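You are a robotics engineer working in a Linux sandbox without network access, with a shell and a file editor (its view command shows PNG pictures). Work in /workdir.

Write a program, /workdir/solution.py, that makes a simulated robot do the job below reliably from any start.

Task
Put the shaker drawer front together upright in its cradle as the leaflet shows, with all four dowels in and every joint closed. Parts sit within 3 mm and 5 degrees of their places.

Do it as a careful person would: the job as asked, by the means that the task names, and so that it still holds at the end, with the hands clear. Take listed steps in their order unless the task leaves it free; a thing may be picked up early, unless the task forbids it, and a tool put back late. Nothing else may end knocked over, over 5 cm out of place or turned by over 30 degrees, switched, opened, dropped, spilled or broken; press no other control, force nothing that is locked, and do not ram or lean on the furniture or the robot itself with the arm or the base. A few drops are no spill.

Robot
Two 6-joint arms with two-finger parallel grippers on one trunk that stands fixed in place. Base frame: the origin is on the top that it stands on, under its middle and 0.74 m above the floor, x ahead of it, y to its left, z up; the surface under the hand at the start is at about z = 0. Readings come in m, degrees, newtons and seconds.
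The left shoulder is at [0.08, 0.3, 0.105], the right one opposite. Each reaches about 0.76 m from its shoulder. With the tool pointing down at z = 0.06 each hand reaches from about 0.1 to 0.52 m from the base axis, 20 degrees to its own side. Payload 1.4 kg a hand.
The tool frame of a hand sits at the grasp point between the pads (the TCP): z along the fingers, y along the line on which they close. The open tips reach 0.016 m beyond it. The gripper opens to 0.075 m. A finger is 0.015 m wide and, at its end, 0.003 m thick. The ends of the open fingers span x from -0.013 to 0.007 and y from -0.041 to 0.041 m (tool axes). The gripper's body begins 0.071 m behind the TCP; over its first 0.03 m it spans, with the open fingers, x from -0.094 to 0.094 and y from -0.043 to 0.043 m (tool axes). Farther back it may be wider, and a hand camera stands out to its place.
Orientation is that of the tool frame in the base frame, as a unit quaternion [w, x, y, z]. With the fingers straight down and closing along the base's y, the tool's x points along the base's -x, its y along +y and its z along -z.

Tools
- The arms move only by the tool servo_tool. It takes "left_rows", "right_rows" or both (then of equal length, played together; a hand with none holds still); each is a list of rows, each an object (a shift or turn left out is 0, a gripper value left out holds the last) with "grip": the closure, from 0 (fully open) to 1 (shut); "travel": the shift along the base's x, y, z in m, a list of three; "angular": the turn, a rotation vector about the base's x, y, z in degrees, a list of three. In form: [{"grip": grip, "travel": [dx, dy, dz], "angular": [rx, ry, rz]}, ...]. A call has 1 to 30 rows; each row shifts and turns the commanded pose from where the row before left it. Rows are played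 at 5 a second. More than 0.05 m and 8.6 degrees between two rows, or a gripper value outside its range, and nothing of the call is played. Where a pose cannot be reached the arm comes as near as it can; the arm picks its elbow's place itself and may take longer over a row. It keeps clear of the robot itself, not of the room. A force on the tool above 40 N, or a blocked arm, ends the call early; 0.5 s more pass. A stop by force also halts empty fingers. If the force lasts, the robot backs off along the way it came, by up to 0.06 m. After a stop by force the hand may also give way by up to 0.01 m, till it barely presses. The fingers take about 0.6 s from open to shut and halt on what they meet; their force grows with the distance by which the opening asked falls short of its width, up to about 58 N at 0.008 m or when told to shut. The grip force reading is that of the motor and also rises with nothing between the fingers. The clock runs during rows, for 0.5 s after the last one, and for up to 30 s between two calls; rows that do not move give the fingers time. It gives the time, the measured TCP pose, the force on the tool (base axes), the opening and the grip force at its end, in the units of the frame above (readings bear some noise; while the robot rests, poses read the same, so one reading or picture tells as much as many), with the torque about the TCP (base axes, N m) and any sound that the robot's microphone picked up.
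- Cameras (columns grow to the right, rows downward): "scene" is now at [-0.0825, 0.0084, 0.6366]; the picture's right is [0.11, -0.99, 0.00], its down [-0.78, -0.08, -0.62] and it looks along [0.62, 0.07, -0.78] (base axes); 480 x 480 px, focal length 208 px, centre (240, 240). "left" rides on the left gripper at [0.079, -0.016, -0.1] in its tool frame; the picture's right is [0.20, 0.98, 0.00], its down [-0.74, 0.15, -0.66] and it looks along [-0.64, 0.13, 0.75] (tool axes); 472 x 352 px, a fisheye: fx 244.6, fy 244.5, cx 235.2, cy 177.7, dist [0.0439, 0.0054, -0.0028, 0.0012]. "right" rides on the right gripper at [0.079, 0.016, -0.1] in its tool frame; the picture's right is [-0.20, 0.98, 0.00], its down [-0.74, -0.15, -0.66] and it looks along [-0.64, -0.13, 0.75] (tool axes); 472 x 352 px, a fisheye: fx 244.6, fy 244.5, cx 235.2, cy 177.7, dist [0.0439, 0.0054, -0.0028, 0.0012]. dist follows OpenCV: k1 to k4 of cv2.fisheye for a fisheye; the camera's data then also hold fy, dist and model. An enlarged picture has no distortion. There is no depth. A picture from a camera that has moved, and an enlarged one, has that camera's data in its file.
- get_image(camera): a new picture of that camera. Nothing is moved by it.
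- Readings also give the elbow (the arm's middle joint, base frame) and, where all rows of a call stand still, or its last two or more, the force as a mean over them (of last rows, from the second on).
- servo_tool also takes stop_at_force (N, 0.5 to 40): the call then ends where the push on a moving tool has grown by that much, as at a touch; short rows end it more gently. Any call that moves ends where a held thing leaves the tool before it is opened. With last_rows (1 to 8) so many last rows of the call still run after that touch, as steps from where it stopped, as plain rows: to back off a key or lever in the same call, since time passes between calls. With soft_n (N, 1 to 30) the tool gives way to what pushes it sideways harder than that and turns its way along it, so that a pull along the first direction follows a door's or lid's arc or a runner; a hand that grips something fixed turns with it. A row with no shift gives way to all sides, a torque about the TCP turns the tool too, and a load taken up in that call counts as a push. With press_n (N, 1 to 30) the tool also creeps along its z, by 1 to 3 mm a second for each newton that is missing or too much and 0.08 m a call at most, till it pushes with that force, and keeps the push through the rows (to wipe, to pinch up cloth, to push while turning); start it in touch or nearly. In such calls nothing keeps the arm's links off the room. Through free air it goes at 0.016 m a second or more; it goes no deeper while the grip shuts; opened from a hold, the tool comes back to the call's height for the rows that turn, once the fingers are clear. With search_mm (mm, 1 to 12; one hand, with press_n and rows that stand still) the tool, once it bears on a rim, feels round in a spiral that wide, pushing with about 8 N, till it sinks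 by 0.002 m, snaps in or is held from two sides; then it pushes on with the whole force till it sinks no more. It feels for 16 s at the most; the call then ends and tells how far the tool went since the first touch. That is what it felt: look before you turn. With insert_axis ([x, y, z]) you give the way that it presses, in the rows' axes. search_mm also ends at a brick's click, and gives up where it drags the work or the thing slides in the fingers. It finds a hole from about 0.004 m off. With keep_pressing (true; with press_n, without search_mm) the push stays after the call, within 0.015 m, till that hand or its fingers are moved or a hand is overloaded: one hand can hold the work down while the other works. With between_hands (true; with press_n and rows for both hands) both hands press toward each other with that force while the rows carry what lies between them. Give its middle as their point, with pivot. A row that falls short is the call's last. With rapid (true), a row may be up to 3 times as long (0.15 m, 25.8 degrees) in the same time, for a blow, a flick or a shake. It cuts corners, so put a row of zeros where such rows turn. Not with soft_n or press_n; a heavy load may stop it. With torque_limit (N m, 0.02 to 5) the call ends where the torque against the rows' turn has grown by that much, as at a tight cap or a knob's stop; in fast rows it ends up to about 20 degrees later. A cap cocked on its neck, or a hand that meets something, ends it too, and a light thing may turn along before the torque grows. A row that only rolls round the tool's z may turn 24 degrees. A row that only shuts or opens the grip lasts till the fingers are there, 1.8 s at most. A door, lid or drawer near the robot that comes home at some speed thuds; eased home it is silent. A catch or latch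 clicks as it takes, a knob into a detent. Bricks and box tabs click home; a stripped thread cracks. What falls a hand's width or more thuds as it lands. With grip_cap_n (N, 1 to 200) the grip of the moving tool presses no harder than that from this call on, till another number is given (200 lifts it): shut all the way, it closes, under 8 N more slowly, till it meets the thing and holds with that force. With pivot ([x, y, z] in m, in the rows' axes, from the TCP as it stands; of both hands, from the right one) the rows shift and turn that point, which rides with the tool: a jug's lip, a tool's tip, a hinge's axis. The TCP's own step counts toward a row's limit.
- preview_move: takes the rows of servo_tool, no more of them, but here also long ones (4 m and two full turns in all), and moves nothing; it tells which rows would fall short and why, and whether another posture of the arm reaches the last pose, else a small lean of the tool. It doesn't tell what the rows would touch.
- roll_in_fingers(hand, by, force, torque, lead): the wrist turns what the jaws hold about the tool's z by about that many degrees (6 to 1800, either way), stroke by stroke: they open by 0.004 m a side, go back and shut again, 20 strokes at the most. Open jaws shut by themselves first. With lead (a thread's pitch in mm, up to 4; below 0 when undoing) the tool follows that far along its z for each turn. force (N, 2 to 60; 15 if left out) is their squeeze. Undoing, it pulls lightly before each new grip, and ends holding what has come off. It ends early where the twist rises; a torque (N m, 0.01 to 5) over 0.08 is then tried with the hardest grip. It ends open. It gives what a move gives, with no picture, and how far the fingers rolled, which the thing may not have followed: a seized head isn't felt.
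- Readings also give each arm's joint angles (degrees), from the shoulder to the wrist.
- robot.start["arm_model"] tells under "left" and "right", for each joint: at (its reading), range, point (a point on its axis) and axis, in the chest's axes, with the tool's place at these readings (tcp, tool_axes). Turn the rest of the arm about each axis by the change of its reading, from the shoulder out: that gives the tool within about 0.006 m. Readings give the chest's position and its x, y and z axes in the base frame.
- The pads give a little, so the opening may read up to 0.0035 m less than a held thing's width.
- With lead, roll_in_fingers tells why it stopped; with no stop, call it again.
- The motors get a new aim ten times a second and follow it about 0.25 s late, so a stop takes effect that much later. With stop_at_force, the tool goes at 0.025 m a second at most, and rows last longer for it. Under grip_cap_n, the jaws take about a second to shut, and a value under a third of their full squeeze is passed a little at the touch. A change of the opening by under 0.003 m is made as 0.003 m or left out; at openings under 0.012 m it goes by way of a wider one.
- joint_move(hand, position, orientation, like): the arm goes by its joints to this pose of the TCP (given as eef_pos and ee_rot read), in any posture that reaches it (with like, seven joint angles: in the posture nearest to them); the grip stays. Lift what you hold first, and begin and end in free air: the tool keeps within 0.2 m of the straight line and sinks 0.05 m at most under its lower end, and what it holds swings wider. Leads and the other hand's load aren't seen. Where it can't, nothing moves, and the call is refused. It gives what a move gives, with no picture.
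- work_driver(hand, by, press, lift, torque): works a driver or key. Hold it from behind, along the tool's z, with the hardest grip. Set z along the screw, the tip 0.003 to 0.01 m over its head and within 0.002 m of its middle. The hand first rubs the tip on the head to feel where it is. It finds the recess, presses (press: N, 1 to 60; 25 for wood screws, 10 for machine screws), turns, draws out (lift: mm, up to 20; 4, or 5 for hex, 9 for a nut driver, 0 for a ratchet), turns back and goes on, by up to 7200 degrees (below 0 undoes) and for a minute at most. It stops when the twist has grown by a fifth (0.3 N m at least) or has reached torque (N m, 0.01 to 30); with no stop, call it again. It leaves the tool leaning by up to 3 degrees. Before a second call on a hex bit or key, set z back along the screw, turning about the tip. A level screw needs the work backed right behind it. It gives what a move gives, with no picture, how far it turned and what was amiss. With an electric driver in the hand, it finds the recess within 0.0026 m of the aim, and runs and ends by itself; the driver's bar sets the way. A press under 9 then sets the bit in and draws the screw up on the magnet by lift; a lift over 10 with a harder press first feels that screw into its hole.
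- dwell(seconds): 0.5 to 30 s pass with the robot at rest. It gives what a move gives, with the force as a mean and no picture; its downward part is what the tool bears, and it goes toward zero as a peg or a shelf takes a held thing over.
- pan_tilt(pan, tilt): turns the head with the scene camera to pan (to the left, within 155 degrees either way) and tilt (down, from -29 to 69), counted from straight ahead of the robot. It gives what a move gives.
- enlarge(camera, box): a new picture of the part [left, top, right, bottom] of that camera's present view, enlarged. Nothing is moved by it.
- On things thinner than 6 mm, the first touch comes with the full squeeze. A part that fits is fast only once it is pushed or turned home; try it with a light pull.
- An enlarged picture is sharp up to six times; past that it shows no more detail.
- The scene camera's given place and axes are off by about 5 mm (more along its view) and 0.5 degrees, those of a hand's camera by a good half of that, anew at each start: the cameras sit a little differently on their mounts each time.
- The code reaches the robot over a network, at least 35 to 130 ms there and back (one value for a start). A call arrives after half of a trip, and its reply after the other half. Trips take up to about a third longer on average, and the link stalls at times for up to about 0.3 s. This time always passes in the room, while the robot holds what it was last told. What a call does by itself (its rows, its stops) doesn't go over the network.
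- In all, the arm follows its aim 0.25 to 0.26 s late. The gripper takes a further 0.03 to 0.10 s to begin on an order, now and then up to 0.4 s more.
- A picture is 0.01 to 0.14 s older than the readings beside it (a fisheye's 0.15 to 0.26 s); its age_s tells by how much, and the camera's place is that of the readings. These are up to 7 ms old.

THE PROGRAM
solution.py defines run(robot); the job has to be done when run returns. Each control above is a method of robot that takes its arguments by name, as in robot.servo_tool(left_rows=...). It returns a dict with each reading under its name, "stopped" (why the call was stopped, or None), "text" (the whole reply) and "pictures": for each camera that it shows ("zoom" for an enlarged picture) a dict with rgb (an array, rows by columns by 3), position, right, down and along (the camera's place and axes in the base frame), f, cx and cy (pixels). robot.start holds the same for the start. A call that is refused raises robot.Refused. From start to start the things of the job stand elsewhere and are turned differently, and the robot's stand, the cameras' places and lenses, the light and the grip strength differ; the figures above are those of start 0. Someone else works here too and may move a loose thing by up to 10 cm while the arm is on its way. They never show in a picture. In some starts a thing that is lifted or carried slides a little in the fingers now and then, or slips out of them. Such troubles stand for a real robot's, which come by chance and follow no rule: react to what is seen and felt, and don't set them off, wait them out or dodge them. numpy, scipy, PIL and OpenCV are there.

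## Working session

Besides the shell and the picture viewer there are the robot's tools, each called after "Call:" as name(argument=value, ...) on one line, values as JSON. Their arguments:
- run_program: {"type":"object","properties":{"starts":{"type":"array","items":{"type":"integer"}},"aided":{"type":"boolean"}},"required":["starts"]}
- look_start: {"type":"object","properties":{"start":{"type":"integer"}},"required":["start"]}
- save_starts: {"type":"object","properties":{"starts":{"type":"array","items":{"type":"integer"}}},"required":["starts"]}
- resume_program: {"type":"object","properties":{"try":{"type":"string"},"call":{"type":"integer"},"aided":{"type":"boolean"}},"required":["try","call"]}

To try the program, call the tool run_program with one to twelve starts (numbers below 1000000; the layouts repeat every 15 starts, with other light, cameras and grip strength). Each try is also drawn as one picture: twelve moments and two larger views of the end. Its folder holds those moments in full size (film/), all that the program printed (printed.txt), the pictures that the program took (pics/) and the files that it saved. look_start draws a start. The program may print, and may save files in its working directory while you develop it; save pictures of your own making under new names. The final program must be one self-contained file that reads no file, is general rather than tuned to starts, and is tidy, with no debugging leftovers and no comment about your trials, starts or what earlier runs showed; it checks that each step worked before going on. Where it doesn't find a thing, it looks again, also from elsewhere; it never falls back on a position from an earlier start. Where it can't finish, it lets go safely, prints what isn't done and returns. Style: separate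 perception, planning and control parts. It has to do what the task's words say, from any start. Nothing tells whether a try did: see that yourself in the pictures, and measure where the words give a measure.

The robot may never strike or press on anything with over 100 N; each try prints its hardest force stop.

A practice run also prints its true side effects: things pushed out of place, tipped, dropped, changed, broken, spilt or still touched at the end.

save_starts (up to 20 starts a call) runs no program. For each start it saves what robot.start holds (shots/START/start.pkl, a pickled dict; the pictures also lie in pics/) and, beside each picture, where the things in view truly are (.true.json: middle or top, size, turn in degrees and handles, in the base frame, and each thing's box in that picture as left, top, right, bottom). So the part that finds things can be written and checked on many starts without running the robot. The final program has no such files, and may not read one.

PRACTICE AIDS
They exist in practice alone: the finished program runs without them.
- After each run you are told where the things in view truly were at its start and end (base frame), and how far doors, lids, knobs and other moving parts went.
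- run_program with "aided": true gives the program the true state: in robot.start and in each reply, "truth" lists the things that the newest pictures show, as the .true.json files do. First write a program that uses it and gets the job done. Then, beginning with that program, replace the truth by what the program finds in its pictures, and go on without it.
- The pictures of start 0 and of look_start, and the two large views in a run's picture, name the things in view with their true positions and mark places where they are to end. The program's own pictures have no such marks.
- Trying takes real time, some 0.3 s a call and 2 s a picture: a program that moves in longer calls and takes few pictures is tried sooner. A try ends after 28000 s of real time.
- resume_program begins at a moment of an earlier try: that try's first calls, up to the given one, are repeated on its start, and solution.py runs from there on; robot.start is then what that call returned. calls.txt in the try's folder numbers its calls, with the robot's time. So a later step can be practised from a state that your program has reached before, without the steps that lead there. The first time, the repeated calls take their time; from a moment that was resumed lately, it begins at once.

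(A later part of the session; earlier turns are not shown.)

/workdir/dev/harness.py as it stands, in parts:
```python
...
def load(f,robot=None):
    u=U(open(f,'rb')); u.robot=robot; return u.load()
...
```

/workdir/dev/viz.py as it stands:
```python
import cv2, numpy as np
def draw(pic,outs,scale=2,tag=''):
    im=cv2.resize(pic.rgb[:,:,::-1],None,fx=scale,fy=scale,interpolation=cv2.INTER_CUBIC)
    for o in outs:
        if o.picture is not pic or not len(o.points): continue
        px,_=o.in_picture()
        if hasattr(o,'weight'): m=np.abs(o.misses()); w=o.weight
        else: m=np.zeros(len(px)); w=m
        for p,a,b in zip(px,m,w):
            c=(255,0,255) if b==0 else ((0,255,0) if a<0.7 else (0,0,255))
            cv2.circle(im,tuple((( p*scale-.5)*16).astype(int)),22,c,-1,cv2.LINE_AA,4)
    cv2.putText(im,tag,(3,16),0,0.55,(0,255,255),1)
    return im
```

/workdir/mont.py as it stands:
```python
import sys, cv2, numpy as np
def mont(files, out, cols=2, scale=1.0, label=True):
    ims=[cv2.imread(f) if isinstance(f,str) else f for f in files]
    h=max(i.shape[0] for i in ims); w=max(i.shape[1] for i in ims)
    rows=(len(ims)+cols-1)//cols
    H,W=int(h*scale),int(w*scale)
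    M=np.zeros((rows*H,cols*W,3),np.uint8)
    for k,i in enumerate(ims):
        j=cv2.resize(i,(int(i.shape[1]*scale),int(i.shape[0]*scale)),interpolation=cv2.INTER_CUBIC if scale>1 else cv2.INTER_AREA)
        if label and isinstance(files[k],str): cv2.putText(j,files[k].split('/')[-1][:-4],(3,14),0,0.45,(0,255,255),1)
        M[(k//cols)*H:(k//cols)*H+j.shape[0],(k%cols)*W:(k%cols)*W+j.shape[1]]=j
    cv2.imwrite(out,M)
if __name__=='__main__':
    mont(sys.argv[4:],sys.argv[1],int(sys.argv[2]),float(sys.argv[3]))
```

```bash
cd /workdir && cat src/g_arms.py src/h_eyes.py
```

```text
from f2_planner import *
# ======================================================================================
# Control: the arms
# ======================================================================================

BLOCKED = 9.0  # an upward force, in N, that the joints' friction does not explain
ROW_SHIFT, ROW_TURN = 48 * MM, 8.3 * DEG  # the most that one row may hold
LONGEST_LEAD = 130 * MM  # an arm that trails its command by much more is stopped as blocked, and springs back


class Setback(Exception):
    """A step did not go as planned and has to be taken up again."""


class Stopped(Setback):
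    """The robot ended a move early."""


class Dropped(Setback):
    """A part has left the fingers."""

    def __init__(self, part):
        super().__init__(f"a {part.name} slipped out of the fingers")
        self.part = part


def read_pose(reply, hand):
    w, x, y, z = reply[hand + "_ee_rot"]
    return pose(Rotation.from_quat([x, y, z, w]).as_matrix(), reply[hand + "_eef_pos"])


class Arm:
    """One arm: its readings, the pose that it was last told, where it truly is and what it holds."""

    def __init__(self, robot, hand):
        start = robot.start
        self.robot, self.hand, self.lead = robot, hand, np.zeros(6)
        self.held, self.held_width, self.is_shut = None, 0.0, False
        nominal = Chain(start["arm_model"][hand], np.array(start["chest position"]))
        self.aim = read_pose(start, hand)
        self.tool = ToolPlacement(nominal, nominal.solve(self.aim))
        self.lens = Picture(start["pictures"][hand])
        self.camera = Placement(inverse(self.aim) @ self.lens.given, spread(2.8, 0.3), spread(0.01, 0.003), self.tool)
        self.lens.frame = self.camera
        self._absorb(start)

    @property
    def chain(self):
        return self.tool.chain

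    @property
    def T(self):
        return self.tool.predict()

    def posture(self):
        return self.tool.q + self.tool.joint_errors(self.tool.q)

    def _absorb(self, reply):
        self.read = read_pose(reply, self.hand)
        self.tool.moved_to(self.tool.nominal.solve(self.read))
        self.opening, self.force = reply[self.hand + "_grip_width"], np.array(reply[self.hand + "_force"])

    def bodies(self):
        """The arm as bodies; the first two are its fingers and the last is its foot."""
        self.tool.predict()
        foot = Body("foot", ARM_FOOT, Frame(pose(None, self.chain.base * [1, 1, 0])))
        return gripper_bodies(self.tool, self.opening) + link_bodies(self.chain, self.posture()) + [foot]

    def spheres(self):
        """Spheres that cover the gripper and its load, in the tool's axes."""
        centres, radii = tool_spheres(self.opening, self.camera.relative[:3, 3])
        if self.held is None:
            return centres, radii
        load = transform(self.held.frame.relative, self.held.shape.skin(0.015))
        return np.vstack([centres, load]), np.r_[radii, np.full(len(load), 1 * MM)]

    def play(self, aims, grip=None, still_rows=3):
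        """Tells the arm these poses, in the terms of its readings, one a row, and lets it come to rest."""
        poses = [self.aim]
        for aim in list(aims) + [aims[-1]] * still_rows:
            start, step = poses[-1], step_between(poses[-1], aim)
            count = 1 + int(max(np.linalg.norm(step[:3]) / ROW_SHIFT, np.linalg.norm(step[3:]) / ROW_TURN))
            poses += [nudged(start, step * k / count) for k in range(1, count)] + [aim]
        for first in range(0, len(poses) - 1, 30):
            self._play_call(poses[first:first + 31], {} if grip is None else {"grip": grip})

    def _play_call(self, poses, grip):
        rows = [{"travel": (after[:3, 3] - before[:3, 3]).tolist(),
                 "angular": np.degrees(rotation_vector(after[:3, :3] @ before[:3, :3].T)).tolist(), **grip}
                for before, after in zip(poses, poses[1:])]
        try:
            reply = self.robot.servo_tool(**{self.hand + "_rows": rows})
        except self.robot.Refused as refusal:
            raise Stopped(f"the {self.hand} arm refused a move: {refusal}") from refusal
        self._absorb(reply)
        self.aim = poses[-1]
        if reply["stopped"]:
            self.aim, self.tool.push = self.read, 0.0
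        if self.held and self.opening < self.held_width - 2.5 * MM:
            part, self.held = self.held, None
            raise Dropped(part)
        if reply["stopped"]:
            raise Stopped(f"the {self.hand} arm was stopped: {reply['stopped']}")

    def told(self):
        return self.tool.nominal.solve(self.aim)

    def follow(self, route, pace=1.0):
        """Runs through joint readings, evenly and with a gentle start and end."""
        nominal = self.tool.nominal
        q = np.vstack([joint_line(a, b, 1 * DEG) for a, b in zip([self.told(), *route], route)])
        poses = nominal.forward(q)
        turns = np.linalg.norm(rotation_vector(poses[:-1, :3, :3].transpose(0, 2, 1) @ poses[1:, :3, :3]), axis=1)
        shifts = np.linalg.norm(np.diff(poses[:, :3, 3], axis=0), axis=1)
        joints = np.abs(np.diff(q, axis=0)).max(1)
        lengths = np.r_[0, np.cumsum(np.maximum.reduce([shifts / 0.035, turns / (6.5 * DEG), joints / (7 * DEG)]))]
        count = math.ceil(lengths[-1] / pace) + 2
        speeds = np.minimum(np.minimum(np.arange(count), np.arange(count)[::-1]) + 1.0, 3.0)
        stations = np.cumsum(speeds) / speeds.sum() * lengths[-1]
        self.play(nominal.forward(np.stack([np.interp(stations, lengths, joint) for joint in q.T], 1)))

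    def readings_at(self, T):
        return self.tool.readings_for(self.chain.solve(T))

    def glide(self, T, pace=0.3):
        """Moves the tool along a straight line, with the command as far ahead of the joints as it is now."""
        start, lead = self.T, self.told() - self.tool.q
        count = 1 + int(np.linalg.norm(T[:3, 3] - start[:3, 3]) / (10 * MM))
        poses = [eased(self.chain, blend(start, T, k / count)) for k in range(1, count + 1)]
        self.follow([self.readings_at(between) + lead for between in poses], pace)

    def withdraw(self, way, pace=0.2):
        """Shifts the tool by this much, and makes up for what the joints' friction has held back."""
        goal = pose(None, way) @ self.T
        for _ in range(3):
            if (goal[:3, 3] - self.T[:3, 3]) @ unit(way) > 4 * MM:
                self.glide(goal, pace)

    @contextlib.contextmanager
    def ready_to_withdraw(self, way):
        """Gets the tool clear by this shift if what is done meanwhile meets with a setback."""
        try:
            yield
        except Setback:
            self.bear_down([self.T], 0.0)
            if self.is_shut and self.held is None:
                self.open_to(self.opening + FINGER_ROOM)
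            self.withdraw(way)
            raise

    def is_blocked(self):
        return self.force[2] > BLOCKED

    def misses(self, T, points):
        """How far points, given in the tool's axes, are from where they are with the tool at T."""
        return transform(self.T, points) - transform(T, points)

    def steer(self, T, points=np.zeros((1, 3)), tolerance=0.3 * MM, tries=6):
        """Urges the joints through their friction until the points stand as they do with the tool at T.

        Small errors of height and lean are left alone, as undoing them would turn the friction round."""
        for attempt in range(tries + 1):
            misses, pivot = self.misses(T, points), transform(self.T, points.mean(0))
            step, twist = -misses.mean(0), rotation_vector(T[:3, :3] @ self.T[:3, :3].T)
            step[2] *= abs(step[2]) > 1.5 * MM
            twist[:2] *= np.linalg.norm(twist[:2]) > 0.6 * DEG
            miss = np.linalg.norm(misses[:, :2], axis=1).max()
            if self.is_blocked():
                return
            if attempt == tries or (miss < tolerance and not step[2] and not twist[:2].any()):
                self.lead = self.told() - self.tool.q
                return
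            self.glide(pose(rotation(twist), pivot + step) @ pose(None, -pivot) @ self.T)

    def pushing(self, T, force, point=(0.0, 0.0, 0.0)):
        """How far each joint is to be told beyond its place for a point of the tool to push with a force."""
        return self.chain.force_torques(self.readings_at(T), force, point) / STIFFNESS

    def bear_down(self, poses, force, pace=0.25, point=(0.0, 0.0, 0.0)):
        """Goes through the tool poses with the lead that it had in free air, pushing down with this force, in N,
        or with as much of it as the soft joints allow."""
        for force in np.linspace(force, 0.0, 30):
            route = [self.readings_at(T) + self.lead + self.pushing(T, -force * UP, point) for T in poses]
            if np.linalg.norm((self.tool.nominal.forward(route[-1]) - self.read)[:3, 3]) < LONGEST_LEAD:
                break
        self.tool.loosen(abs(force - self.tool.push) / 10)
        self.tool.push = force
        with contextlib.suppress(Stopped):
            self.follow(route, pace)

    def rock(self, T, points, force):
        """Keeps up the push at T while two points of the tool are pushed to and fro, out of step with each other."""
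        steady = self.readings_at(T) + self.lead + self.pushing(T, -self.tool.push * UP)
        beats = np.arange(27)[:, None]
        swell = np.minimum(1.0, np.minimum(beats + 1, beats[::-1]) / 5)
        q = steady + swell * sum(np.sin(2 * math.pi * beats / period) * self.pushing(T, force, point)
                                 for point, period in zip(points, (9, 13)))
        with contextlib.suppress(Stopped):
            self.play(self.tool.nominal.forward(q))

    def open_to(self, width):
        self.held, self.is_shut = None, False
        self.play([self.aim], 1 - min(width / FULL_OPENING, 1.0))

    def shut(self):
        self.is_shut = True
        self.play([self.aim], 1.0, 4)

    def grasp(self, known):
        """How the part is held now, at the cost of the most similar of the known grasps."""
        T = inverse(self.held.frame.relative)
        differences = SYMMETRIES[self.held.shape][:, None] @ np.array([grasp.T for grasp in known]) - T
        nearest = np.linalg.norm(differences * [1, 1, 1, 30], axis=(2, 3)).min(0).argmin()
        return Grasp(T, known[nearest].width, known[nearest].cost)

    def take(self, part):
        part.ride_on(self)
        self.held, self.held_width = part, self.opening
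        self.tool.loosen(0.7)
from g_arms import *
# ======================================================================================
# Control: taking pictures and bringing what is known up to date
# ======================================================================================

FOUND = 0.3  # the least merit of a search result that is followed up
UNCHECKED = 0.35  # counts as the share that was seen of such a result, until a picture shows enough of it
LYING = turn(x=math.pi / 2)
ATTITUDES = {LEAFLET: [shift(z=132 * MM) @ turn(x=-30 * DEG)],
             RAIL: [shift(z=25 * MM), shift(z=9.5 * MM) @ LYING],
             STILE: [shift(z=9.5 * MM) @ LYING, shift(z=25 * MM) @ turn(y=math.pi / 2)],
             MUNTIN: [shift(z=9.5 * MM) @ LYING, shift(z=20 * MM) @ turn(y=math.pi / 2)],
             PANEL: [shift(z=2.9 * MM) @ LYING],
             DOWEL: [shift(z=4.76 * MM) @ LYING]}


def around(spot, radius):
    return spot + radius * np.vstack([np.eye(3), -np.eye(3)])


class Eyes:
    """The three cameras."""

    def __init__(self, robot, world, arms):
        self.robot, self.world, self.arms = robot, world, arms
        head = Picture(robot.start["pictures"]["scene"])
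        head.frame = Placement(head.given, spread((5, 5, 8), 0.5), spread(0.03, 0.003))
        self.lenses = {"scene": head, **{arm.hand: arm.lens for arm in arms}}

    def sighting(self, pictures):
        return Sighting(self.world, [body for arm in self.arms for body in arm.bodies()], pictures)

    def _enlarged(self, camera, box):
        return self.robot.enlarge(camera=camera, box=[int(v) for v in box])["pictures"]["zoom"]

    def close_ups(self, camera, groups):
        """An enlarged picture around each group of points that is in view."""
        lens, pictures = self.lenses[camera], []
        size = np.array([lens.width, lens.height])
        for pixels in map(lens.project, groups):
            if lens.contains(pixels).any():
                low, high = np.maximum(pixels.min(0), 0), np.minimum(pixels.max(0), size)
                half = int(np.clip((high - low).max() / 2 + 3, 40, 110))
                middle = np.clip((low + high) / 2, half, size - half).astype(int)
                pictures.append(Picture(self._enlarged(camera, np.r_[middle - half, middle + half]), lens.frame))
        return pictures

    def overview(self):
        """A sharp picture of the whole table from the head."""
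        wide, lens = self.robot.get_image(camera="scene")["pictures"]["scene"], self.lenses["scene"]
        size = lens.width // 3
        top = np.clip(lens.project(np.array([0.7, 0.0, 0.15]))[1] - 10, 0, size)
        tiles = [self._enlarged("scene", (x, y, x + size, y + size)) for y in (top, top + size) for x in (0, size, 2 * size)]
        return Picture(mosaic(wide, tiles, 3), lens.frame)

    def survey(self):
        """Measures everything from the head, and searches the table for what is not where it should be."""
        world, pictures = self.world, [self.overview()]
        if world.table is None:
            world.set_table(TableMap(pictures[0]).table)
        if world.things():
            work = world.contents(world.cradle)
            groups = [thing.corners() for thing in world.things() if thing.seen < WELL_SEEN and thing not in work]
            groups += [around(transform(world.cradle.T, (e * 0.1, 0.0, 0.1)), 0.11) for e in SIDES if work]
            pictures += self.close_ups("scene", groups)
            for part in work:
                part.seen = 1.0
            sighting = self.sighting(pictures)
            sighting.fit(sighting.things, (6, 4, 3, 2))
            sighting.settle()
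        self.search("scene", pictures, world.misplaced())

    def search(self, camera, pictures, sought):
        """Searches the table for things in the first of the pictures. Returns those that were not found."""
        if not sought:
            return []
        world, table = self.world, TableMap(pictures[0], self.world.table)
        for thing in world.things():
            if shows(pictures[0], thing) and (thing.support or thing) not in sought:
                table.explain(thing.shape, thing.T)
        before = {thing: dict(vars(thing)) for thing in sought}
        needed = {thing: WELL_SEEN if thing.frame else UNCHECKED * (thing in world.parts) for thing in sought}
        fresh = [thing for thing in sought if self._find(table, thing)]
        if not fresh:
            return sought
        sighting = self.sighting(pictures + self.close_ups(camera, [part.corners() for part in fresh if part in world.parts]))
        sighting.fit([thing for thing in sighting.things if thing.support is None], (20, 14, 9, 6))
        for thing in fresh:
            if thing in world.holders + world.parts:
                sighting.search_near(thing)
        sighting.fit(sighting.things, (4, 3, 2))
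        for thing in fresh:
            thing.frame.put(thing.T)
        for part in world.parts:
            if part in fresh or part.support in fresh:
                self.tell_groove(sighting, part)
        sighting.fit(sighting.things, (3, 2))
        sighting.settle()
        found = [thing for thing in fresh if thing.seen >= needed[thing]]
        for thing in fresh:
            if thing not in found:
                vars(thing).update(before[thing])
            elif not before[thing]["frame"] or np.linalg.norm((thing.T - before[thing]["frame"].T)[:3, 3]) > 10 * MM:
                thing.home = thing.T
        return [thing for thing in sought if thing not in found]

    def _find(self, table, thing):
        """Stands a thing, with all that rests in it, where the picture shows its like. Tells whether it does."""
        parts = self.world.contents(thing)
        places = [part.frame.relative for part in parts] if thing.frame else [at for *_, at in CONTENTS.get(thing.shape, ())]
        contents = [(part.shape, at) for part, at in zip(parts, places) if part.shape is not DOWEL]
        yaw = heading(thing.T) if thing.frame and thing.shape is not LEAFLET else -math.pi / 2
        swing = 50 * DEG if thing.shape is LEAFLET else math.pi / 2
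        T, merit = max((table.find(thing.shape, attitude, contents, (yaw - swing, yaw + swing))
                        for attitude in ATTITUDES.get(thing.shape, [np.eye(4)])), key=lambda result: result[1])
        if merit < FOUND:
            return False
        thing.stand(T)
        thing.seen = UNCHECKED
        table.explain(thing.shape, T)
        for part, at in zip(parts, places):
            if part.frame is None:
                part.rest_in(thing, at)
            table.explain(part.shape, T @ at)
        return True

    @staticmethod
    def tell_groove(sighting, part):
        """Checks on which side of a loose part its groove is. Tells whether that is not the side believed so far."""
        if part.shape not in LOOK_ALIKES or isinstance(part.frame, Seating):
            return False
        return sighting.try_poses(part, [part.T @ LOOK_ALIKES[part.shape]], spread(0.5, 0.5), 12, (2, 2))

    def look(self, arm, spots=(), sought=(), from_head=True):
        """Measures the hand, its load and the things in its view.

        The spots get enlarged pictures. The load and the sought things may have moved, and are searched for."""
        wide = Picture(self.robot.get_image(camera=arm.hand)["pictures"][arm.hand], arm.camera)
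        sighting, unsure = self.sighting([wide]), [arm.held] * bool(arm.held) + list(sought)
        is_mount_unsure = arm.held is None and np.diag(arm.camera.covariance)[:3].min() > (1 * MM) ** 2
        fingers = [body for body in sighting.scene if body.name == "finger" and body.frame is arm.tool and is_mount_unsure]
        still = [thing for thing in sighting.things if thing not in unsure or thing.support not in (self.world.cradle, arm)]
        self._line_up(arm, sighting, still)
        sighting.fit(still + fingers, (14, 9, 6, 4, 3))
        groups = [around(spot, 0.03) for spot in spots]
        sighting.pictures += self.close_ups(arm.hand, groups)
        if from_head:
            corners = np.vstack([np.zeros((0, 3))] + [thing.corners() for thing in unsure])
            groups = [np.vstack([group, corners[np.linalg.norm(corners - spot, axis=1) < 0.19]])
                      for spot, group in zip(spots, groups)]
            sighting.pictures += self.close_ups("scene", groups or [thing.corners() for thing in sought])
        if len(sighting.pictures) > 1:
            sighting.fit(still + fingers, (6, 4))
        for thing in unsure:
            sighting.search_near(thing)
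        sighting.fit(sighting.things + fingers, (4, 3, 2))
        if len(spots):
            sighting.search_tool(arm.tool, sighting.things + fingers)
        sighting.settle(fingers)
        return sighting

    @staticmethod
    def _line_up(arm, sighting, still):
        """Turns the tool, with all that rides on it, so that the still things lie roughly right in its picture."""
        wide = sighting.pictures[0]
        middle, offset = best_shift(wide, [thing for thing in still if shows(wide, thing)], sighting.scene, 44)
        seen, expected = wide.rays(np.array([middle + offset, middle]))
        eye = arm.camera.T[:3, 3]
        arm.tool.T = pose(None, eye) @ pose(rotation(np.cross(seen, expected))) @ pose(None, -eye) @ arm.tool.T
        for frame in [arm.camera] + ([arm.held.frame] if arm.held else []):
            frame.ride()
```

```bash
cd /workdir && cat dev/harness.py | head -150; ls runs/025_start52 | head -20; sed -n 880,895p runs/025_start52/calls.txt | cut -c1-200
```

```text
"""dev only: counts calls, saves states for resuming, draws the fits"""
import sys,os,io,json,pickle,time,glob,traceback,importlib
sys.path[:0]=['/workdir/dev','/workdir/src','/workdir']
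import numpy as np, cv2
import i_job as J, d_world as W, a_geometry as A, h_eyes as E, g_arms as GA
from viz import draw
from mont import mont
np.set_printoptions(precision=1,suppress=True,linewidth=200)
SHAPES={n:v for m in (A,J) for n,v in vars(m).items() if isinstance(v,A.Shape)}
NAMES={id(v):n for n,v in SHAPES.items()}
class Robot:
    def __init__(s,robot,n=0): s.r=robot; s.n=n; s.start=robot.start; s.Refused=getattr(robot,'Refused',Exception); s.log=[]; s.last=None; s.pics=0
    def __getattr__(s,name):
        if name.startswith('_'): raise AttributeError(name)
        def f(**kw):
            r=getattr(s.r,name)(**kw); s.n+=1; s.pics+=name in ('get_image','enlarge')
            s.log.append((s.n,name,kw,{k:v for k,v in r.items() if k!='pictures'}))
            if 'clock' in r: s.last=r
            if r.get('stopped'): print(f'  [{s.n}] STOP',r['stopped'])
            snd=[l for l in r.get('text','').split('\n') if 'sound' in l or 'heard' in l]
            if snd: print(f'  [{s.n}]',snd)
            return r
        return f
class P(pickle.Pickler):
    def persistent_id(s,o):
        if isinstance(o,Robot): return 'robot'
        if isinstance(o,A.Shape): return NAMES.get(id(o))
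class U(pickle.Unpickler):
    def persistent_load(s,k): return s.robot if k=='robot' else SHAPES[k]
def dump(o,f):
    with open(f,'wb') as h: P(h).dump(o)
def load(f,robot=None):
    u=U(open(f,'rb')); u.robot=robot; return u.load()
CUR={}
def mark(name):
    r=CUR['robot']; dump(CUR['job'],f'state_{r.n}.pkl'); print(f'@{r.n} {name}')
def wrap(cls,name,before=None,after=None):
    f=getattr(cls,name)
    def g(self,*a,**k):
        if before: before(self,*a,**k)
        r=f(self,*a,**k)
        if after: after(self,r,*a,**k)
        return r
    setattr(cls,name,g)
U6=A.STEP_UNITS; MM=A.MM; DEG=A.DEG
def say(f,tag,gate):
    print(tag,(f.offsets(gate)/MM).ravel(),'h',f.planner.heights(f.slot,f.part)/MM,'lean',A.step_between(f.planner.seat(f.slot),f.part.T)[3:]/DEG,'F',f.arm.force)
def offs(job,slot):
    job.world.things(); return A.step_between(job.world.cradle.T@slot.nominal,slot.part.T)/U6
def install(robot,cfg):
    CUR['robot']=robot; os.makedirs('fits',exist_ok=True); CUR['cal']=[]
    acc=W.Sighting.accept; os.makedirs('looks',exist_ok=True)
    def save(self,arm,*a,**k): dump((CUR['job'],arm,a,k,CUR["robot"].pics),f'looks/{CUR["robot"].n:04d}.pkl')
    if not cfg.get('replay'):
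        wrap(E.Eyes,'look',save); wrap(E.Eyes,'survey',lambda s:save(s,None))
        wrap(J.Job,'take_stock',lambda s:mark('stock'),lambda s,r:print('stock',' '.join(f'{sl.name[-5:]}{offs(s,sl)}' for sl in [x for x in s.slots if x.part][-3:])))
    def accept(self):
        fit=self.last; s=''
        for fr in fit.frames:
            if isinstance(fr,W.ToolPlacement):
                d=A.step_between(fr.pose_at(fr.q),fr.T); s+=f' tool {np.linalg.norm(d[:3])*1000:.1f}mm {np.degrees(np.linalg.norm(d[3:])):.2f}°'
        acc(self); s+=''.join(f' ?{t.name}:{t.seen:.2f}' for t in self.things if t.seen<W.WELL_SEEN)
        bodies=list(dict.fromkeys(o.body for o in fit.outlines))
        s+=' | '+' '.join(f'{b.name[:3]}{"*" if isinstance(getattr(b,"support",0),GA.Arm) else ""}:{fit.support(b)[0]:.2f}/{fit.support(b)[1]}' for b in bodies if fit.support(b)[1]>8)
        if cfg.get('verbose',1): print(f'  [{CUR["robot"].n}] fit'+s)
        ims=[draw(p,fit.outlines,1.5 if p.width<600 else 1 if p.width<1000 else .5,f'{CUR["robot"].n}') for p,_ in fit.views]
        mont(ims,f'fits/{CUR["robot"].n:04d}.jpg',min(len(ims),3))
    W.Sighting.accept=accept
    sn=W.Sighting.search_near
    def search_near(self,t):
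        b=t.frame.relative; r=sn(self,t); d=A.step_between(b,t.frame.relative)/U6
        if r and np.abs(d).max()>1: print('  moved',t.name,d)
        return r
    W.Sighting.search_near=search_near
    wrap(E.Eyes,'search',None,lambda s,r,c,p,sought:sought and print('search',c,[t.name for t in sought],'not found',[t.name for t in r]))
    F=J.Fitting
    wrap(F,'look',None,lambda s,r,g:say(s,'look',g)); wrap(F,'steer',None,lambda s,r,g,*a:say(s,'steer',g)); wrap(F,'rise',None,lambda s,r,g,h,p:say(s,'up' if h>0 else 'down',g))
    wrap(F,'hop',lambda s,g,a:print('hop',s.slot.gates.index(g),g.tries)); wrap(F,'finish',lambda s:print(f'@{CUR["robot"].n} entered'),lambda s,r:print('left',offs(CUR['job'],s.slot)))
    wrap(F,'lowest',None,lambda s,r:print('lowest',r))
    wrap(GA.Arm,'bear_down',None,lambda s,r,p,f,*a:f>1 and print(f'push {f} F',s.force,'off',(s.T[:3,3]-p[-1][:3,3])/MM)); wrap(GA.Arm,'rock',lambda *a:print('rock'))
    wrap(GA.Arm,'shut',None,lambda s,r:print('shut',s.opening,s.force))
    wrap(J.Planner,'pick',None,lambda s,r,sl,p:r and print('==',sl.name,r[1].hand,round(r[0],2),r[3].T[:3,3]/MM,round(A.lean(r[3].T)/DEG),r[3].width))
    wrap(J.Planner,'pressing',None,lambda s,r,*a:print('press',r and (r[0].hand,round(180-A.lean(r[1])/DEG),r[2]/MM)))
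    wrap(J.Job,'press',None,lambda s,r,sl:print('pressed',offs(s,sl),s.planner.heights(sl,sl.part)/MM))
    wrap(J.Hands,'hand_over',lambda s,g,c:print(f'@{CUR["robot"].n} hand over from',g.hand))
    wrap(J.Hands,'slide',lambda s,h,T:print('slide',A.step_between(h.T,T)/U6),lambda s,r,h,T:print('slid',A.step_between(h.home,h.T)/U6))
    wrap(J.Hands,'look_around',lambda s,l:l and print('look around',[t.name for t in l]))
def migrate(job): return job
def session(raw,body):
    cfg=json.load(open('/workdir/dev/cfg.json')); t=time.time()
    if cfg.get('resume') and raw.start.get('clock')!=0:
        n=int(cfg['resume'].split('_')[-1][:-4]); robot=Robot(raw,n); job=load(cfg['resume'],robot); fresh=False; migrate(job)
    else:
        robot=Robot(raw); job=J.Job(robot); fresh=True
    CUR['job']=job; install(robot,cfg)
    try: body(job,fresh,cfg)
    except Exception: print(traceback.format_exc()[-1200:])
    finally:
        pickle.dump((robot.log,CUR['cal']),open('log.pkl','wb')); mark('end'); print(f'{time.time()-t:.0f} s real')
calls.txt
film
film.png
fits
log.pkl
looks
pics
printed.txt
solution.py
state_1011.pkl
state_1050.pkl
state_1062.pkl
state_1073.pkl
state_1084.pkl
state_1095.pkl
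state_1106.pkl
state_1117.pkl
state_1128.pkl
state_1139.pkl
state_1150.pkl
880 1464.5 s servo_tool
881 1464.5 s get_image
882 1465.1 s enlarge
883 1465.2 s enlarge
884 1475.1 s servo_tool
885 1475.2 s get_image
886 1475.8 s enlarge
887 1475.8 s enlarge
888 1475.9 s enlarge
889 1476.0 s enlarge
890 1485.9 s servo_tool
891 1489.6 s servo_tool
892 1493.6 s servo_tool
893 1496.2 s servo_tool
894 1499.2 s servo_tool
895 1501.3 s servo_tool
```

```bash
cd /workdir && cat > dev/calls.py <<'E'
import sys,pickle,numpy as np
np.set_printoptions(precision=1,suppress=True,linewidth=220)
log,_=pickle.load(open(f'runs/{sys.argv[1]}/log.pkl','rb')); a,b=int(sys.argv[2]),int(sys.argv[3])
for n,name,kw,r in log:
    if a<=n<=b and name=='servo_tool':
        h=list(kw)[0][:-5]; rows=kw[h+'_rows']
        print(n,h,len(rows),'tr',np.sum([x['travel'] for x in rows],0)*1000,'rot',np.sum([x['angular'] for x in rows],0),'pos',np.array(r[h+'_eef_pos'])*1000,'q',np.array(r[h+'_joint angles']),'F',np.array(r[h+'_force']),'w',r[h+'_grip_width'],r['stopped'] or '')
E
python dev/calls.py 025_start52 876 906; python - <<'E'
import pickle,numpy as np
log,_=pickle.load(open('/workdir/runs/025_start52/log.pkl','rb'))
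for n,name,kw,r in log:
    if n in(884,890,891): print(r['text'][:700])
s=pickle.load(open('/workdir/shots/0/start.pkl','rb'))
print([j['range'] for j in s['arm_model']['left']['joints']] if 'joints' in s['arm_model']['left'] else s['arm_model']['left'].keys())
E
```

```text
876 right 4 tr [0. 0. 0.] rot [0. 0. 0.] pos [ 235.  -110.   176.9] q [ 64.6 -35.8   0.  130.   40.8 108.6 -34.9] F [-1.4 -0.7 -1.8] w 0.035 
877 right 14 tr [-25.7 -20.8  30. ] rot [0.2 0.2 0. ] pos [ 213.9 -127.5  212.3] q [ 70.3 -40.1   0.  123.9  51.3 113.2 -31.3] F [ 1.5 -1.1 -1.2] w 0.0346 
878 right 22 tr [ 138.3 -171.7  306.4] rot [ 70.6 -12.2 -50.6] pos [ 350.5 -300.3  519.2] q [  1.  -35.2   0.   94.4  15.5  91.8   0.2] F [-1.2  1.6 -2.7] w 0.0346 
880 left 15 tr [ 158.8 -114.5   56.2] rot [-19.5  34.2  -2.2] pos [ 375.1 -135.4  249. ] q [ 45.5  32.8   0.   47.7  51.9  54.2 -27.9] F [-2.8  2.1 -4.6] w 0.0186 
884 left 10 tr [  2.6  -6.6 -17.1] rot [-1.9 -0.4 -0.9] pos [ 377.6 -142.1  224.8] q [ 45.4  31.5   0.   56.3  43.9  52.9 -27.6] F [ 0.5  0.3 -2.7] w 0.0186 
890 left 9 tr [ -0.4   5.3 -29.2] rot [4.2 2.3 0.9] pos [ 378.4 -142.2  212.7] q [ 45.5  32.    0.   57.6  43.4  53.1 -28. ] F [ 1.5 -1.7 -0.4] w 0.0186 
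891 left 16 tr [-1.2  1.3 26.9] rot [0. 0. 0.] pos [ 376.7 -138.6  225.7] q [ 45.5  35.    0.   48.2  52.1  53.7 -28.1] F [-1.2  0.  -3.4] w 0.0186 
892 left 17 tr [-1.9  2.  21. ] rot [0. 0. 0.] pos [ 375.3 -136.4  244.6] q [ 45.6  38.5   0.   37.1  60.4  54.5 -28.1] F [-2.7  0.6 -5.7] w 0.0186 
893 left 10 tr [-0.8  0.8  6.1] rot [ 0.  0. -0.] pos [ 374.6 -134.9  251.5] q [ 45.6  39.5   0.   33.7  62.8  54.5 -28.1] F [-3.1  0.8 -5.5] w 0.0186 
894 left 12 tr [ 2.1 -8.1  5.6] rot [-4.7 -2.7 -1. ] pos [ 376.8 -142.3  254.3] q [ 45.5  34.5   0.   44.5  52.3  53.  -27.7] F [ 3.1 -3.6  0.5] w 0.0186 
895 left 8 tr [-1.1 -0.  -3.8] rot [-0.6 -0.5 -0.2] pos [ 375.4 -142.4  250.6] q [ 45.5  33.1   0.   48.   49.8  52.5 -27.7] F [ 3.4 -3.2  0.2] w 0.0186 
896 left 7 tr [ 0.4  0.  -4.2] rot [-0.   0.   0.2] pos [ 375.7 -142.3  246. ] q [ 45.5  32.3   0.   50.6  47.9  52.5 -27.6] F [ 3.7 -2.6 -0.3] w 0.0186 
897 left 6 tr [ 0.1 -0.1 -3.9] rot [-0.   0.   0.1] pos [ 375.4 -141.9  242.1] q [ 45.5  31.3   0.   53.2  46.   52.7 -27.5] F [ 4.2 -2.3 -0.3] w 0.0186 
898 left 6 tr [ 0.5 -0.5 -4.1] rot [ 0. -0. -0.] pos [ 375.  -142.3  239.3] q [ 45.6  30.9   0.   54.7  44.8  52.7 -27.4] F [ 0.2 -0.7 -2.2] w 0.0186 
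899 left 6 tr [ 0.9 -0.2 -5.5] rot [ 0.  -0.  -0.1] pos [ 376.5 -142.8  233.1] q [ 45.5  30.8   0.   56.1  43.6  52.7 -27.4] F [ 2.5 -2.8 -0.2] w 0.0186 
900 left 6 tr [-0.5  0.3 -3.2] rot [ 0.  -0.  -0.1] pos [ 376.4 -142.1  229.4] q [ 45.5  30.3   0.   57.9  42.3  52.7 -27.5] F [ 3.1 -2.4 -1.1] w 0.0186 
901 left 6 tr [-0.4 -0.5 -3.5] rot [-0.  0.  0.] pos [ 375.2 -142.7  226.1] q [ 45.6  30.    0.   59.   41.5  52.7 -27.5] F [ 3.5 -2.7 -0.3] w 0.0186 
902 left 6 tr [ 0.8  0.1 -2.3] rot [ 0.  -0.   0.1] pos [ 375.9 -142.7  224.3] q [ 45.5  29.9   0.   59.7  40.9  52.7 -27.5] F [ 2.1 -1.7 -1. ] w 0.0186 
clock: 1475.1
left_eef_pos: [0.3776, -0.1421, 0.2248]
left_ee_rot: [0.338, 0.62, 0.618, -0.347]
left_force: [0.5, 0.3, -2.7]
left_mean force: [1.89, -1.42, -1.44]
left_ft_torque: [0.23, -0.04, 0.03]
left_grip_width: 0.0186
left_gripper_force: 59.2
left_joint angles: [45.4, 31.5, 0.0, 56.3, 43.9, 52.9, -27.6]
left_elbow: [0.171, 0.1869, 0.3299]
right_eef_pos: [0.3506, -0.3003, 0.5198]
right_ee_rot: [0.796, 0.009, 0.605, -0.002]
right_force: [-1.3, 0.6, -1.6]
right_mean force: [-0.79, 0.95, -1.72]
right_ft_torque: [-0.04, 0.03, -0.06]
right_grip_width: 0.0346
right_gripper_force: 0.1
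right_joint angles: [0.9, -35.2, 0.0, 94.3, 15.4, 91.8, 0.2]
right_elbow: [-0.0719, -0.3022, 0.3209]
left joint
clock: 1485.9
left_eef_pos: [0.3784, -0.1422, 0.2127]
left_ee_rot: [0.33, 0.622, 0.622, -0.344]
left_force: [1.5, -1.7, -0.4]
left_mean force: [3.59, -3.78, 1.13]
left_ft_torque: [-0.04, -0.03, 0.07]
left_grip_width: 0.0186
left_gripper_force: 59.0
left_joint angles: [45.5, 32.0, 0.0, 57.6, 43.4, 53.1, -28.0]
left_elbow: [0.1719, 0.186, 0.3291]
right_eef_pos: [0.3506, -0.3003, 0.5201]
right_ee_rot: [0.796, 0.009, 0.605, -0.001]
right_force: [-0.8, 1.2, -1.1]
right_mean force: [-0.83, 0.77, -1.61]
right_ft_torque: [-0.03, 0.05, -0.07]
right_grip_width: 0.0346
right_gripper_force: 0.1
right_joint angles: [0.9, -35.2, 0.0, 94.2, 15.4, 91.7, 0.3]
right_elbow: [-0.0719, -0.3022, 0.3209]
left join
clock: 1489.6
left_eef_pos: [0.3767, -0.1386, 0.2257]
left_ee_rot: [0.313, 0.621, 0.633, -0.34]
left_force: [-1.2, 0.0, -3.4]
left_mean force: [0.66, -1.61, -3.4]
left_ft_torque: [0.17, -0.05, -0.03]
left_grip_width: 0.0186
left_gripper_force: 59.2
left_joint angles: [45.5, 35.0, 0.0, 48.2, 52.1, 53.7, -28.1]
left_elbow: [0.1801, 0.1781, 0.321]
right_eef_pos: [0.3506, -0.3004, 0.5202]
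right_ee_rot: [0.796, 0.009, 0.605, -0.001]
right_force: [-0.6, 1.7, -0.7]
right_mean force: [-0.89, 0.86, -1.57]
right_ft_torque: [0.02, 0.06, -0.05]
right_grip_width: 0.0346
right_gripper_force: 0.1
right_joint angles: [0.9, -35.2, 0.0, 94.2, 15.4, 91.7, 0.3]
right_elbow: [-0.0719, -0.3022, 0.3209]
left joint
dict_keys(['at', 'range', 'point', 'axis', 'slides', 'tcp', 'tool_axes'])
```

View /workdir/runs/025_start52/fits/0889.jpg

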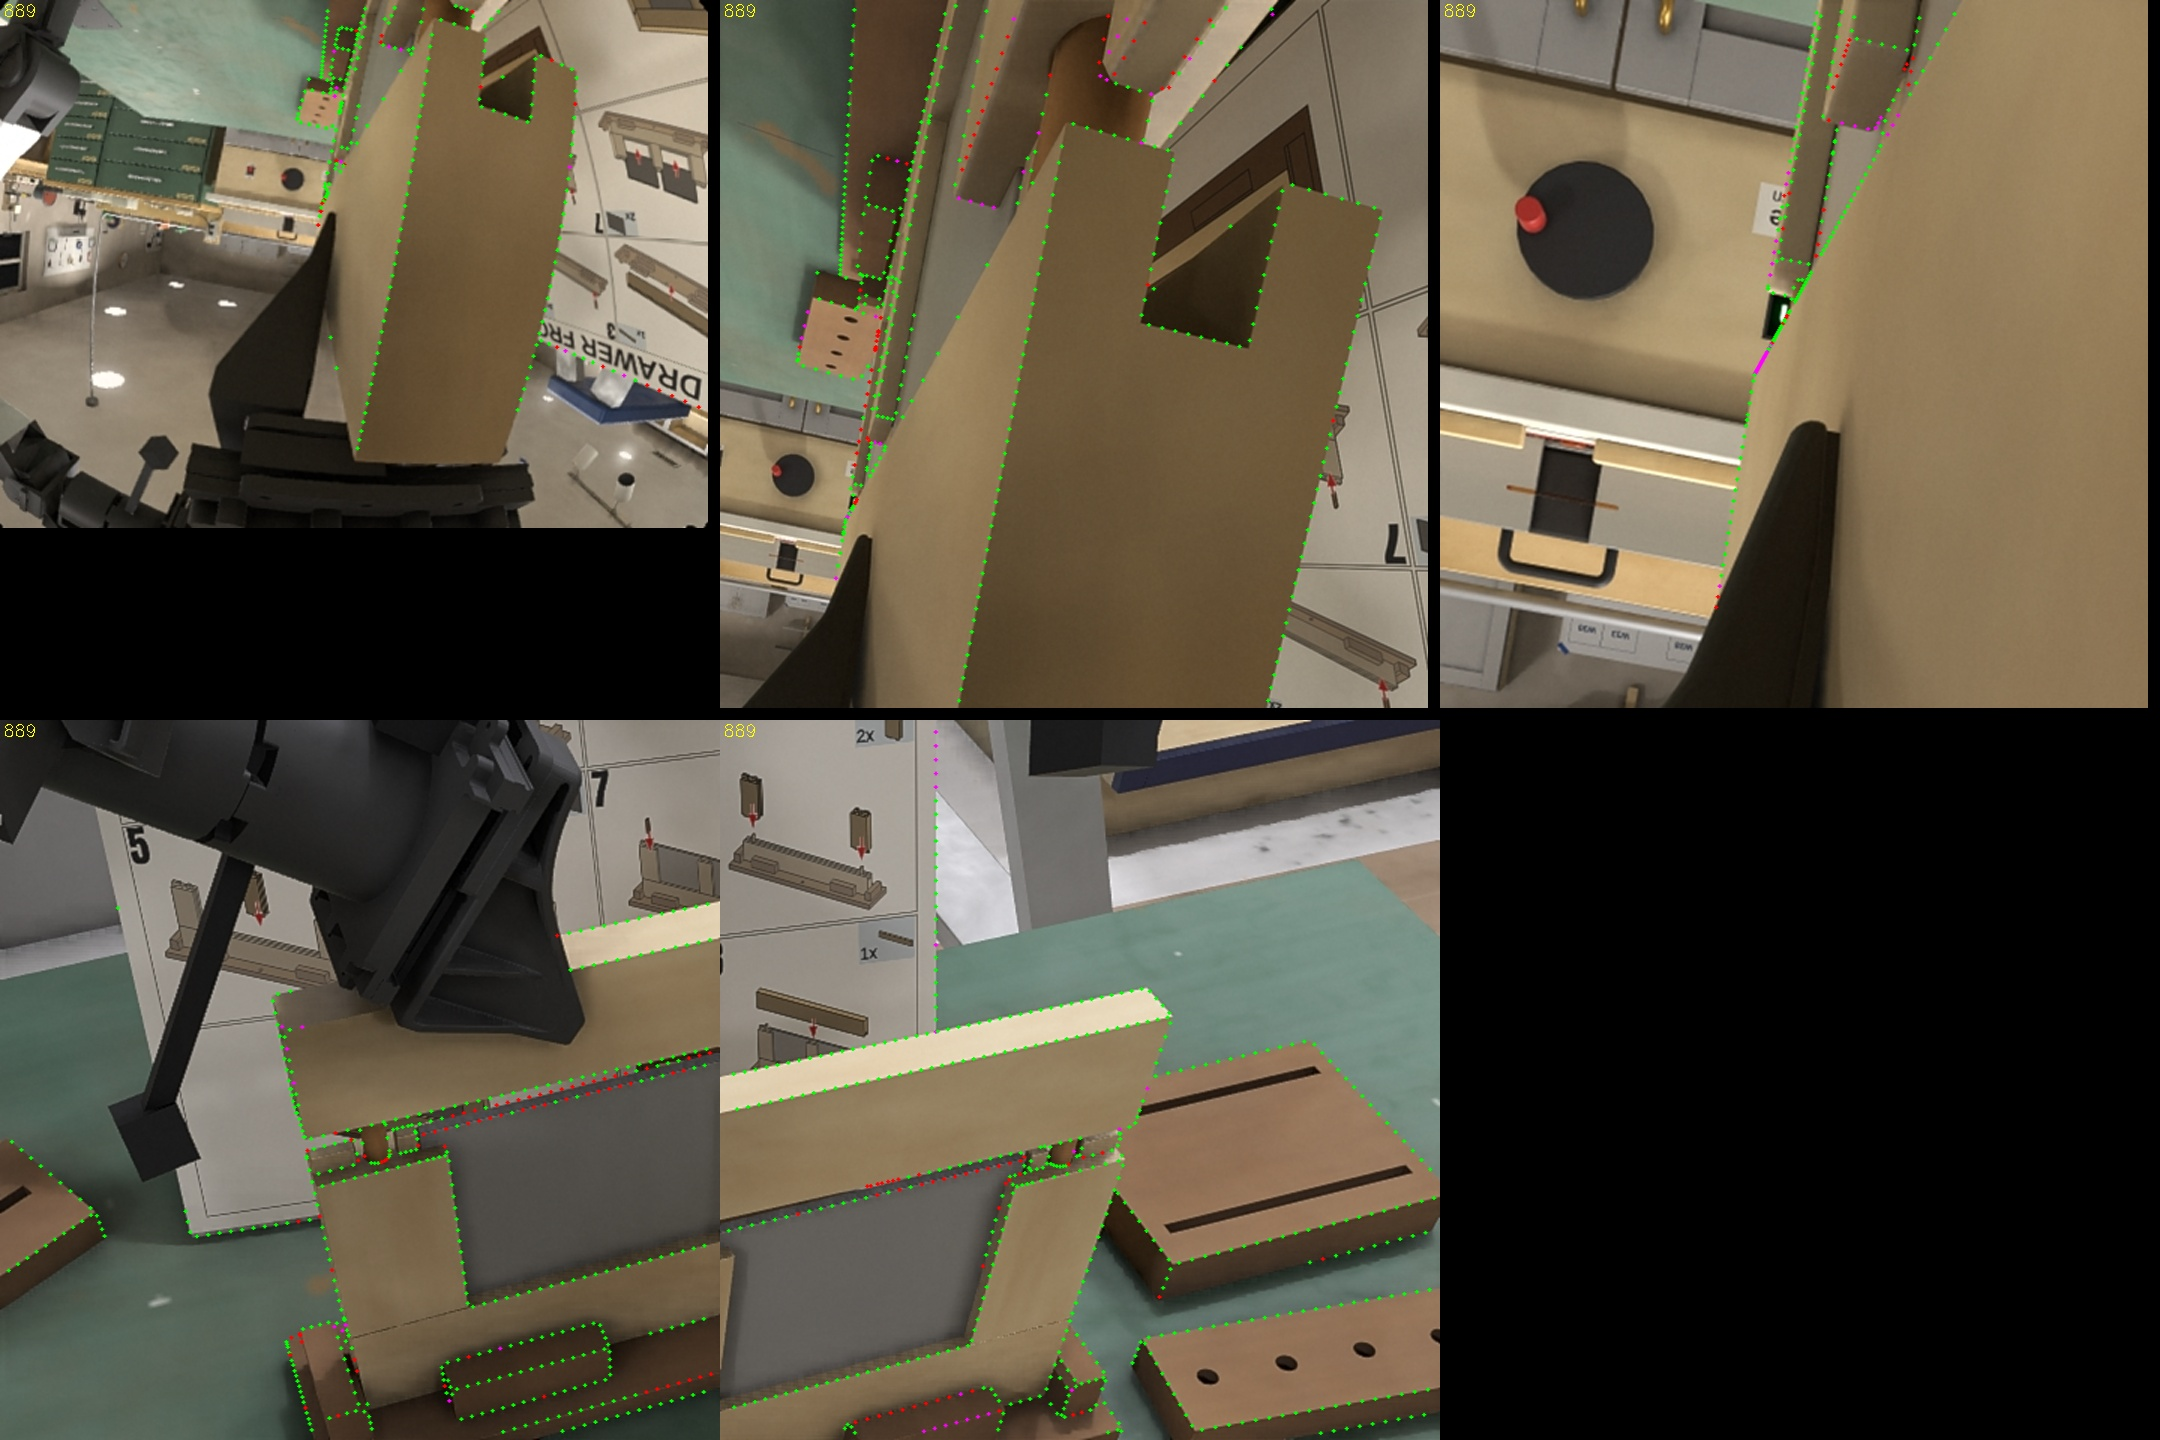

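```bash
cd /workdir && grep -n -E "\?rail|^@.*stock|^==" runs/025_start45/printed.txt | sed -n 14,32p | cut -c1-170; sed -n 322,353p runs/025_start45/printed.txt | cut -c1-200; ls runs/025_start45/fits | tr '\n' ' ' | cut -c 500-1100; cat runs/025_start45/pics/*.json | head -c 0; ls runs/025_start45/pics | wc -l
```

```text
72:  [129] fit tool 0.5mm 0.06° ?rail:0.39 ?dowel:0.46 | lea:0.85/12 cra:0.93/149 rai:0.98/193 sti:0.97/29 mun:0.86/35 sti:0.89/18 dow*:0.73/14
74:  [136] fit tool 2.8mm 0.45° ?rail:0.39 ?dowel:0.46 | lea:0.95/36 cra:0.88/135 rai:0.99/209 sti:0.97/29 mun:0.82/50 sti:0.94/15 dow:0.93/81
76:@136 stock
90:@170 stock
94:== second lower dowel right 1.13 [ 0.   0.  15.5] 165 0.0095
95:  [184] fit tool 2.6mm 0.79° ?rail:0.48 | lea:0.64/21 cra:0.86/35 pan:0.96/22 dow:0.99/151 pan:0.73/14 dow:0.72/39 dow:0.95/40 dow:0.77/42
97:  [187] fit tool 0.5mm 0.28° ?rail:0.48 | lea:0.78/22 cra:0.93/29 dow:0.99/140 dow:0.80/19 dow:0.65/71 dow:0.80/19
99:  [195] fit tool 0.5mm 0.18° ?rail:0.48 | lea:0.75/23 cra:0.90/28 pan:0.93/14 dow:0.99/79 dow:0.67/14 dow*:0.77/25 dow:0.80/19
120:@228 stock
124:== first stile left 0.26 [ 0.  0. 30.] 150 0.05
146:@280 stock
150:== second stile left 1.7 [ 0.  0. 30.] 130 0.05
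174:@339 stock
178:== muntin left 0.3 [ 0.  0. 30.] 150 0.04
199:@389 stock
210:  [417] fit tool 2.4mm 0.29° ?rail:0.39 | lea:0.74/34 cra:0.96/55 rai:0.96/22 pan:0.97/33 sti:0.90/9 sti:0.95/19 pan:0.55/30 pan:0.94/30
212:== first panel right 1.98 [14. -0. 30.] 130 0.0058
214:  [424] fit tool 0.9mm 0.20° ?rail:0.33 | lea:0.74/37 cra:0.97/30 pan:0.94/61 sti:0.92/12 pan:0.51/97 pan:0.94/15
216:  [432] fit tool 1.2mm 0.18° ?rail:0.40 | lea:0.90/19 cra:0.97/35 pan:0.96/23 pan*:0.92/37 pan:0.93/14
Fitting the first upper dowel.
== first upper dowel left 3.03 [ 0.   0.  15.5] 130 0.0095
  moved rail [19.1  0.  -0.1 -0.   0.   0. ]
  [642] fit tool 3.1mm 0.72° ?rail:0.42 | pan:0.99/78 dow:0.99/119 dow:0.86/36 dow:0.78/31
  [645] fit tool 0.6mm 0.27° ?rail:0.26 | pan:0.86/69 dow:0.99/84 dow:0.96/81
shut 0.008 [ 1.8 -0.4  0.9]
  moved rail [54.8  0.  -4.3  0.   6.7  0. ]
  [653] fit tool 0.4mm 0.26° ?rail:0.48 | pan:0.85/25 dow:0.96/46 dow*:0.92/12
  moved rail [ 10.8  -0.  -10.3   0.   -6.8  -0. ]
  [657] fit tool 1.7mm 0.16° | lea:0.79/33 cra:0.90/60 rai:0.50/13 rai:0.89/36 sti:0.97/29 dow:0.77/12 sti:0.83/149 mun:0.82/21 sti:0.82/10 pan:0.73/10 dow*:0.92/48
  [661] fit tool 0.5mm 0.13° ?rail:0.35 | lea:0.73/32 cra:0.88/63 rai:0.93/40 sti:0.85/25 dow:0.77/12 sti:0.85/199 mun:0.91/21 sti:0.67/11 dow*:0.91/100
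look [-0.8 -1.6 13.6] h [32.3 32.3] lean [-0.9 -0.  -0. ] F [1.1 0.2 0.7]
hop 0 0
steer [-0.9  0.3 10.9] h [29.6 29.6] lean [-0.2  0.   0. ] F [1.7 0.  1.3]
steer [0.1 0.2 4.5] h [23.2 23.2] lean [-0.2  0.  -0.1] F [1.1 0.3 1.3]
steer [0.1 0.2 4.5] h [23.2 23.2] lean [-0.2  0.  -0.1] F [1.1 0.3 1.3]
  [666] fit tool 1.0mm 0.14° ?rail:0.35 | lea:0.76/32 cra:0.88/63 rai:0.93/41 sti:0.80/24 dow:0.62/12 sti:0.88/196 mun:0.82/21 sti:0.82/10 dow*:0.93/99
look [-0.9  0.5  4.4] h [23.1 23.1] lean [-0.1 -0.1  0.1] F [1.1 0.3 1.3]
steer [-0.2  0.3  4.3] h [23.1 23.1] lean [-0.1 -0.1  0.1] F [1.9 0.8 1.5]
  [670] fit tool 0.2mm 0.04° ?rail:0.35 | lea:0.76/32 cra:0.88/63 rai:0.95/41 sti:0.79/23 dow:0.62/12 sti:0.87/193 mun:0.91/21 sti:0.82/10 dow*:0.87/101
look [-0.2  0.4  4.1] h [22.8 22.9] lean [-0.1 -0.1  0.1] F [1.9 0.8 1.5]
down [ 0.1 -0.2 -4.8] h [13.9 13.9] lean [-0.1 -0.1  0.1] F [2.2 0.3 1. ]
@671 entered
push 13 F [ 0.7  0.7 15.7] off [0.8 0.6 5.6]
  [675] fit tool 0.5mm 0.37° ?rail:0.32 | lea:0.74/34 cra:0.76/66 rai:0.91/44 sti:0.57/27 dow:0.69/12 sti:0.80/199 mun:0.96/23 sti:0.82/10 dow*:0.75/35
look [ -0.1   0.6 -13. ] h [5.8 5.8] lean [ 1.3 -0.1  0.5] F [ 0.7  0.7 15.7]
push 19 F [-1.6  0.4 18.7] off [-0.2 -0.1  2.4]
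  [679] fit tool 3.5mm 0.66° ?rail:0.32 | lea:0.71/34 cra:0.86/64 rai:0.91/44 sti:0.54/25 dow:0.77/12 sti:0.81/201 mun:0.92/23 sti:0.91/10 dow*:0.68/36
look [ -0.1   0.6 -13. ] h [5.8 5.8] lean [ 1.2 -0.2  0.5] F [-1.6  0.4 18.7]
  moved dowel [ -0.4  -0.  -10.8   0.1  -0.4  -0.4]
  [686] fit tool 2.2mm 0.54° ?rail:0.36 | lea:0.82/33 cra:0.86/64 rai:0.95/40 sti:0.94/15 dow:0.77/12 sti:0.85/174 mun:0.90/20 sti:0.83/11 pan:0.80/9 dow:0.88/75
left [ 0.4  0.7 -2.   0.4 -0.3 -0.3]
.jpg 0333.jpg 0339.jpg 0349.jpg 0353.jpg 0356.jpg 0363.jpg 0367.jpg 0371.jpg 0375.jpg 0380.jpg 0384.jpg 0389.jpg 0399.jpg 0403.jpg 0406.jpg 0417.jpg 0421.jpg 0424.jpg 0432.jpg 0435.jpg 0439.jpg 0448.jpg 0456.jpg 0464.jpg 0468.jpg 0478.jpg 0486.jpg 0494.jpg 0499.jpg 0503.jpg 0507.jpg 0511.jpg 0515.jpg 0521.jpg 0532.jpg 0536.jpg 0539.jpg 0546.jpg 0550.jpg 0554.jpg 0560.jpg 0568.jpg 0576.jpg 0580.jpg 0589.jpg 0596.jpg 0603.jpg 0607.jpg 0610.jpg 0614.jpg 0618.jpg 0622.jpg 0628.jpg 0638.jpg 0642.jpg 0645.jpg 0653.jpg 0657.jpg 0661.jpg 0666.jpg 0670.jpg 0675.jpg 0679.jpg 0686.jpg 0697.jpg 0698.jpg 07
1352
```

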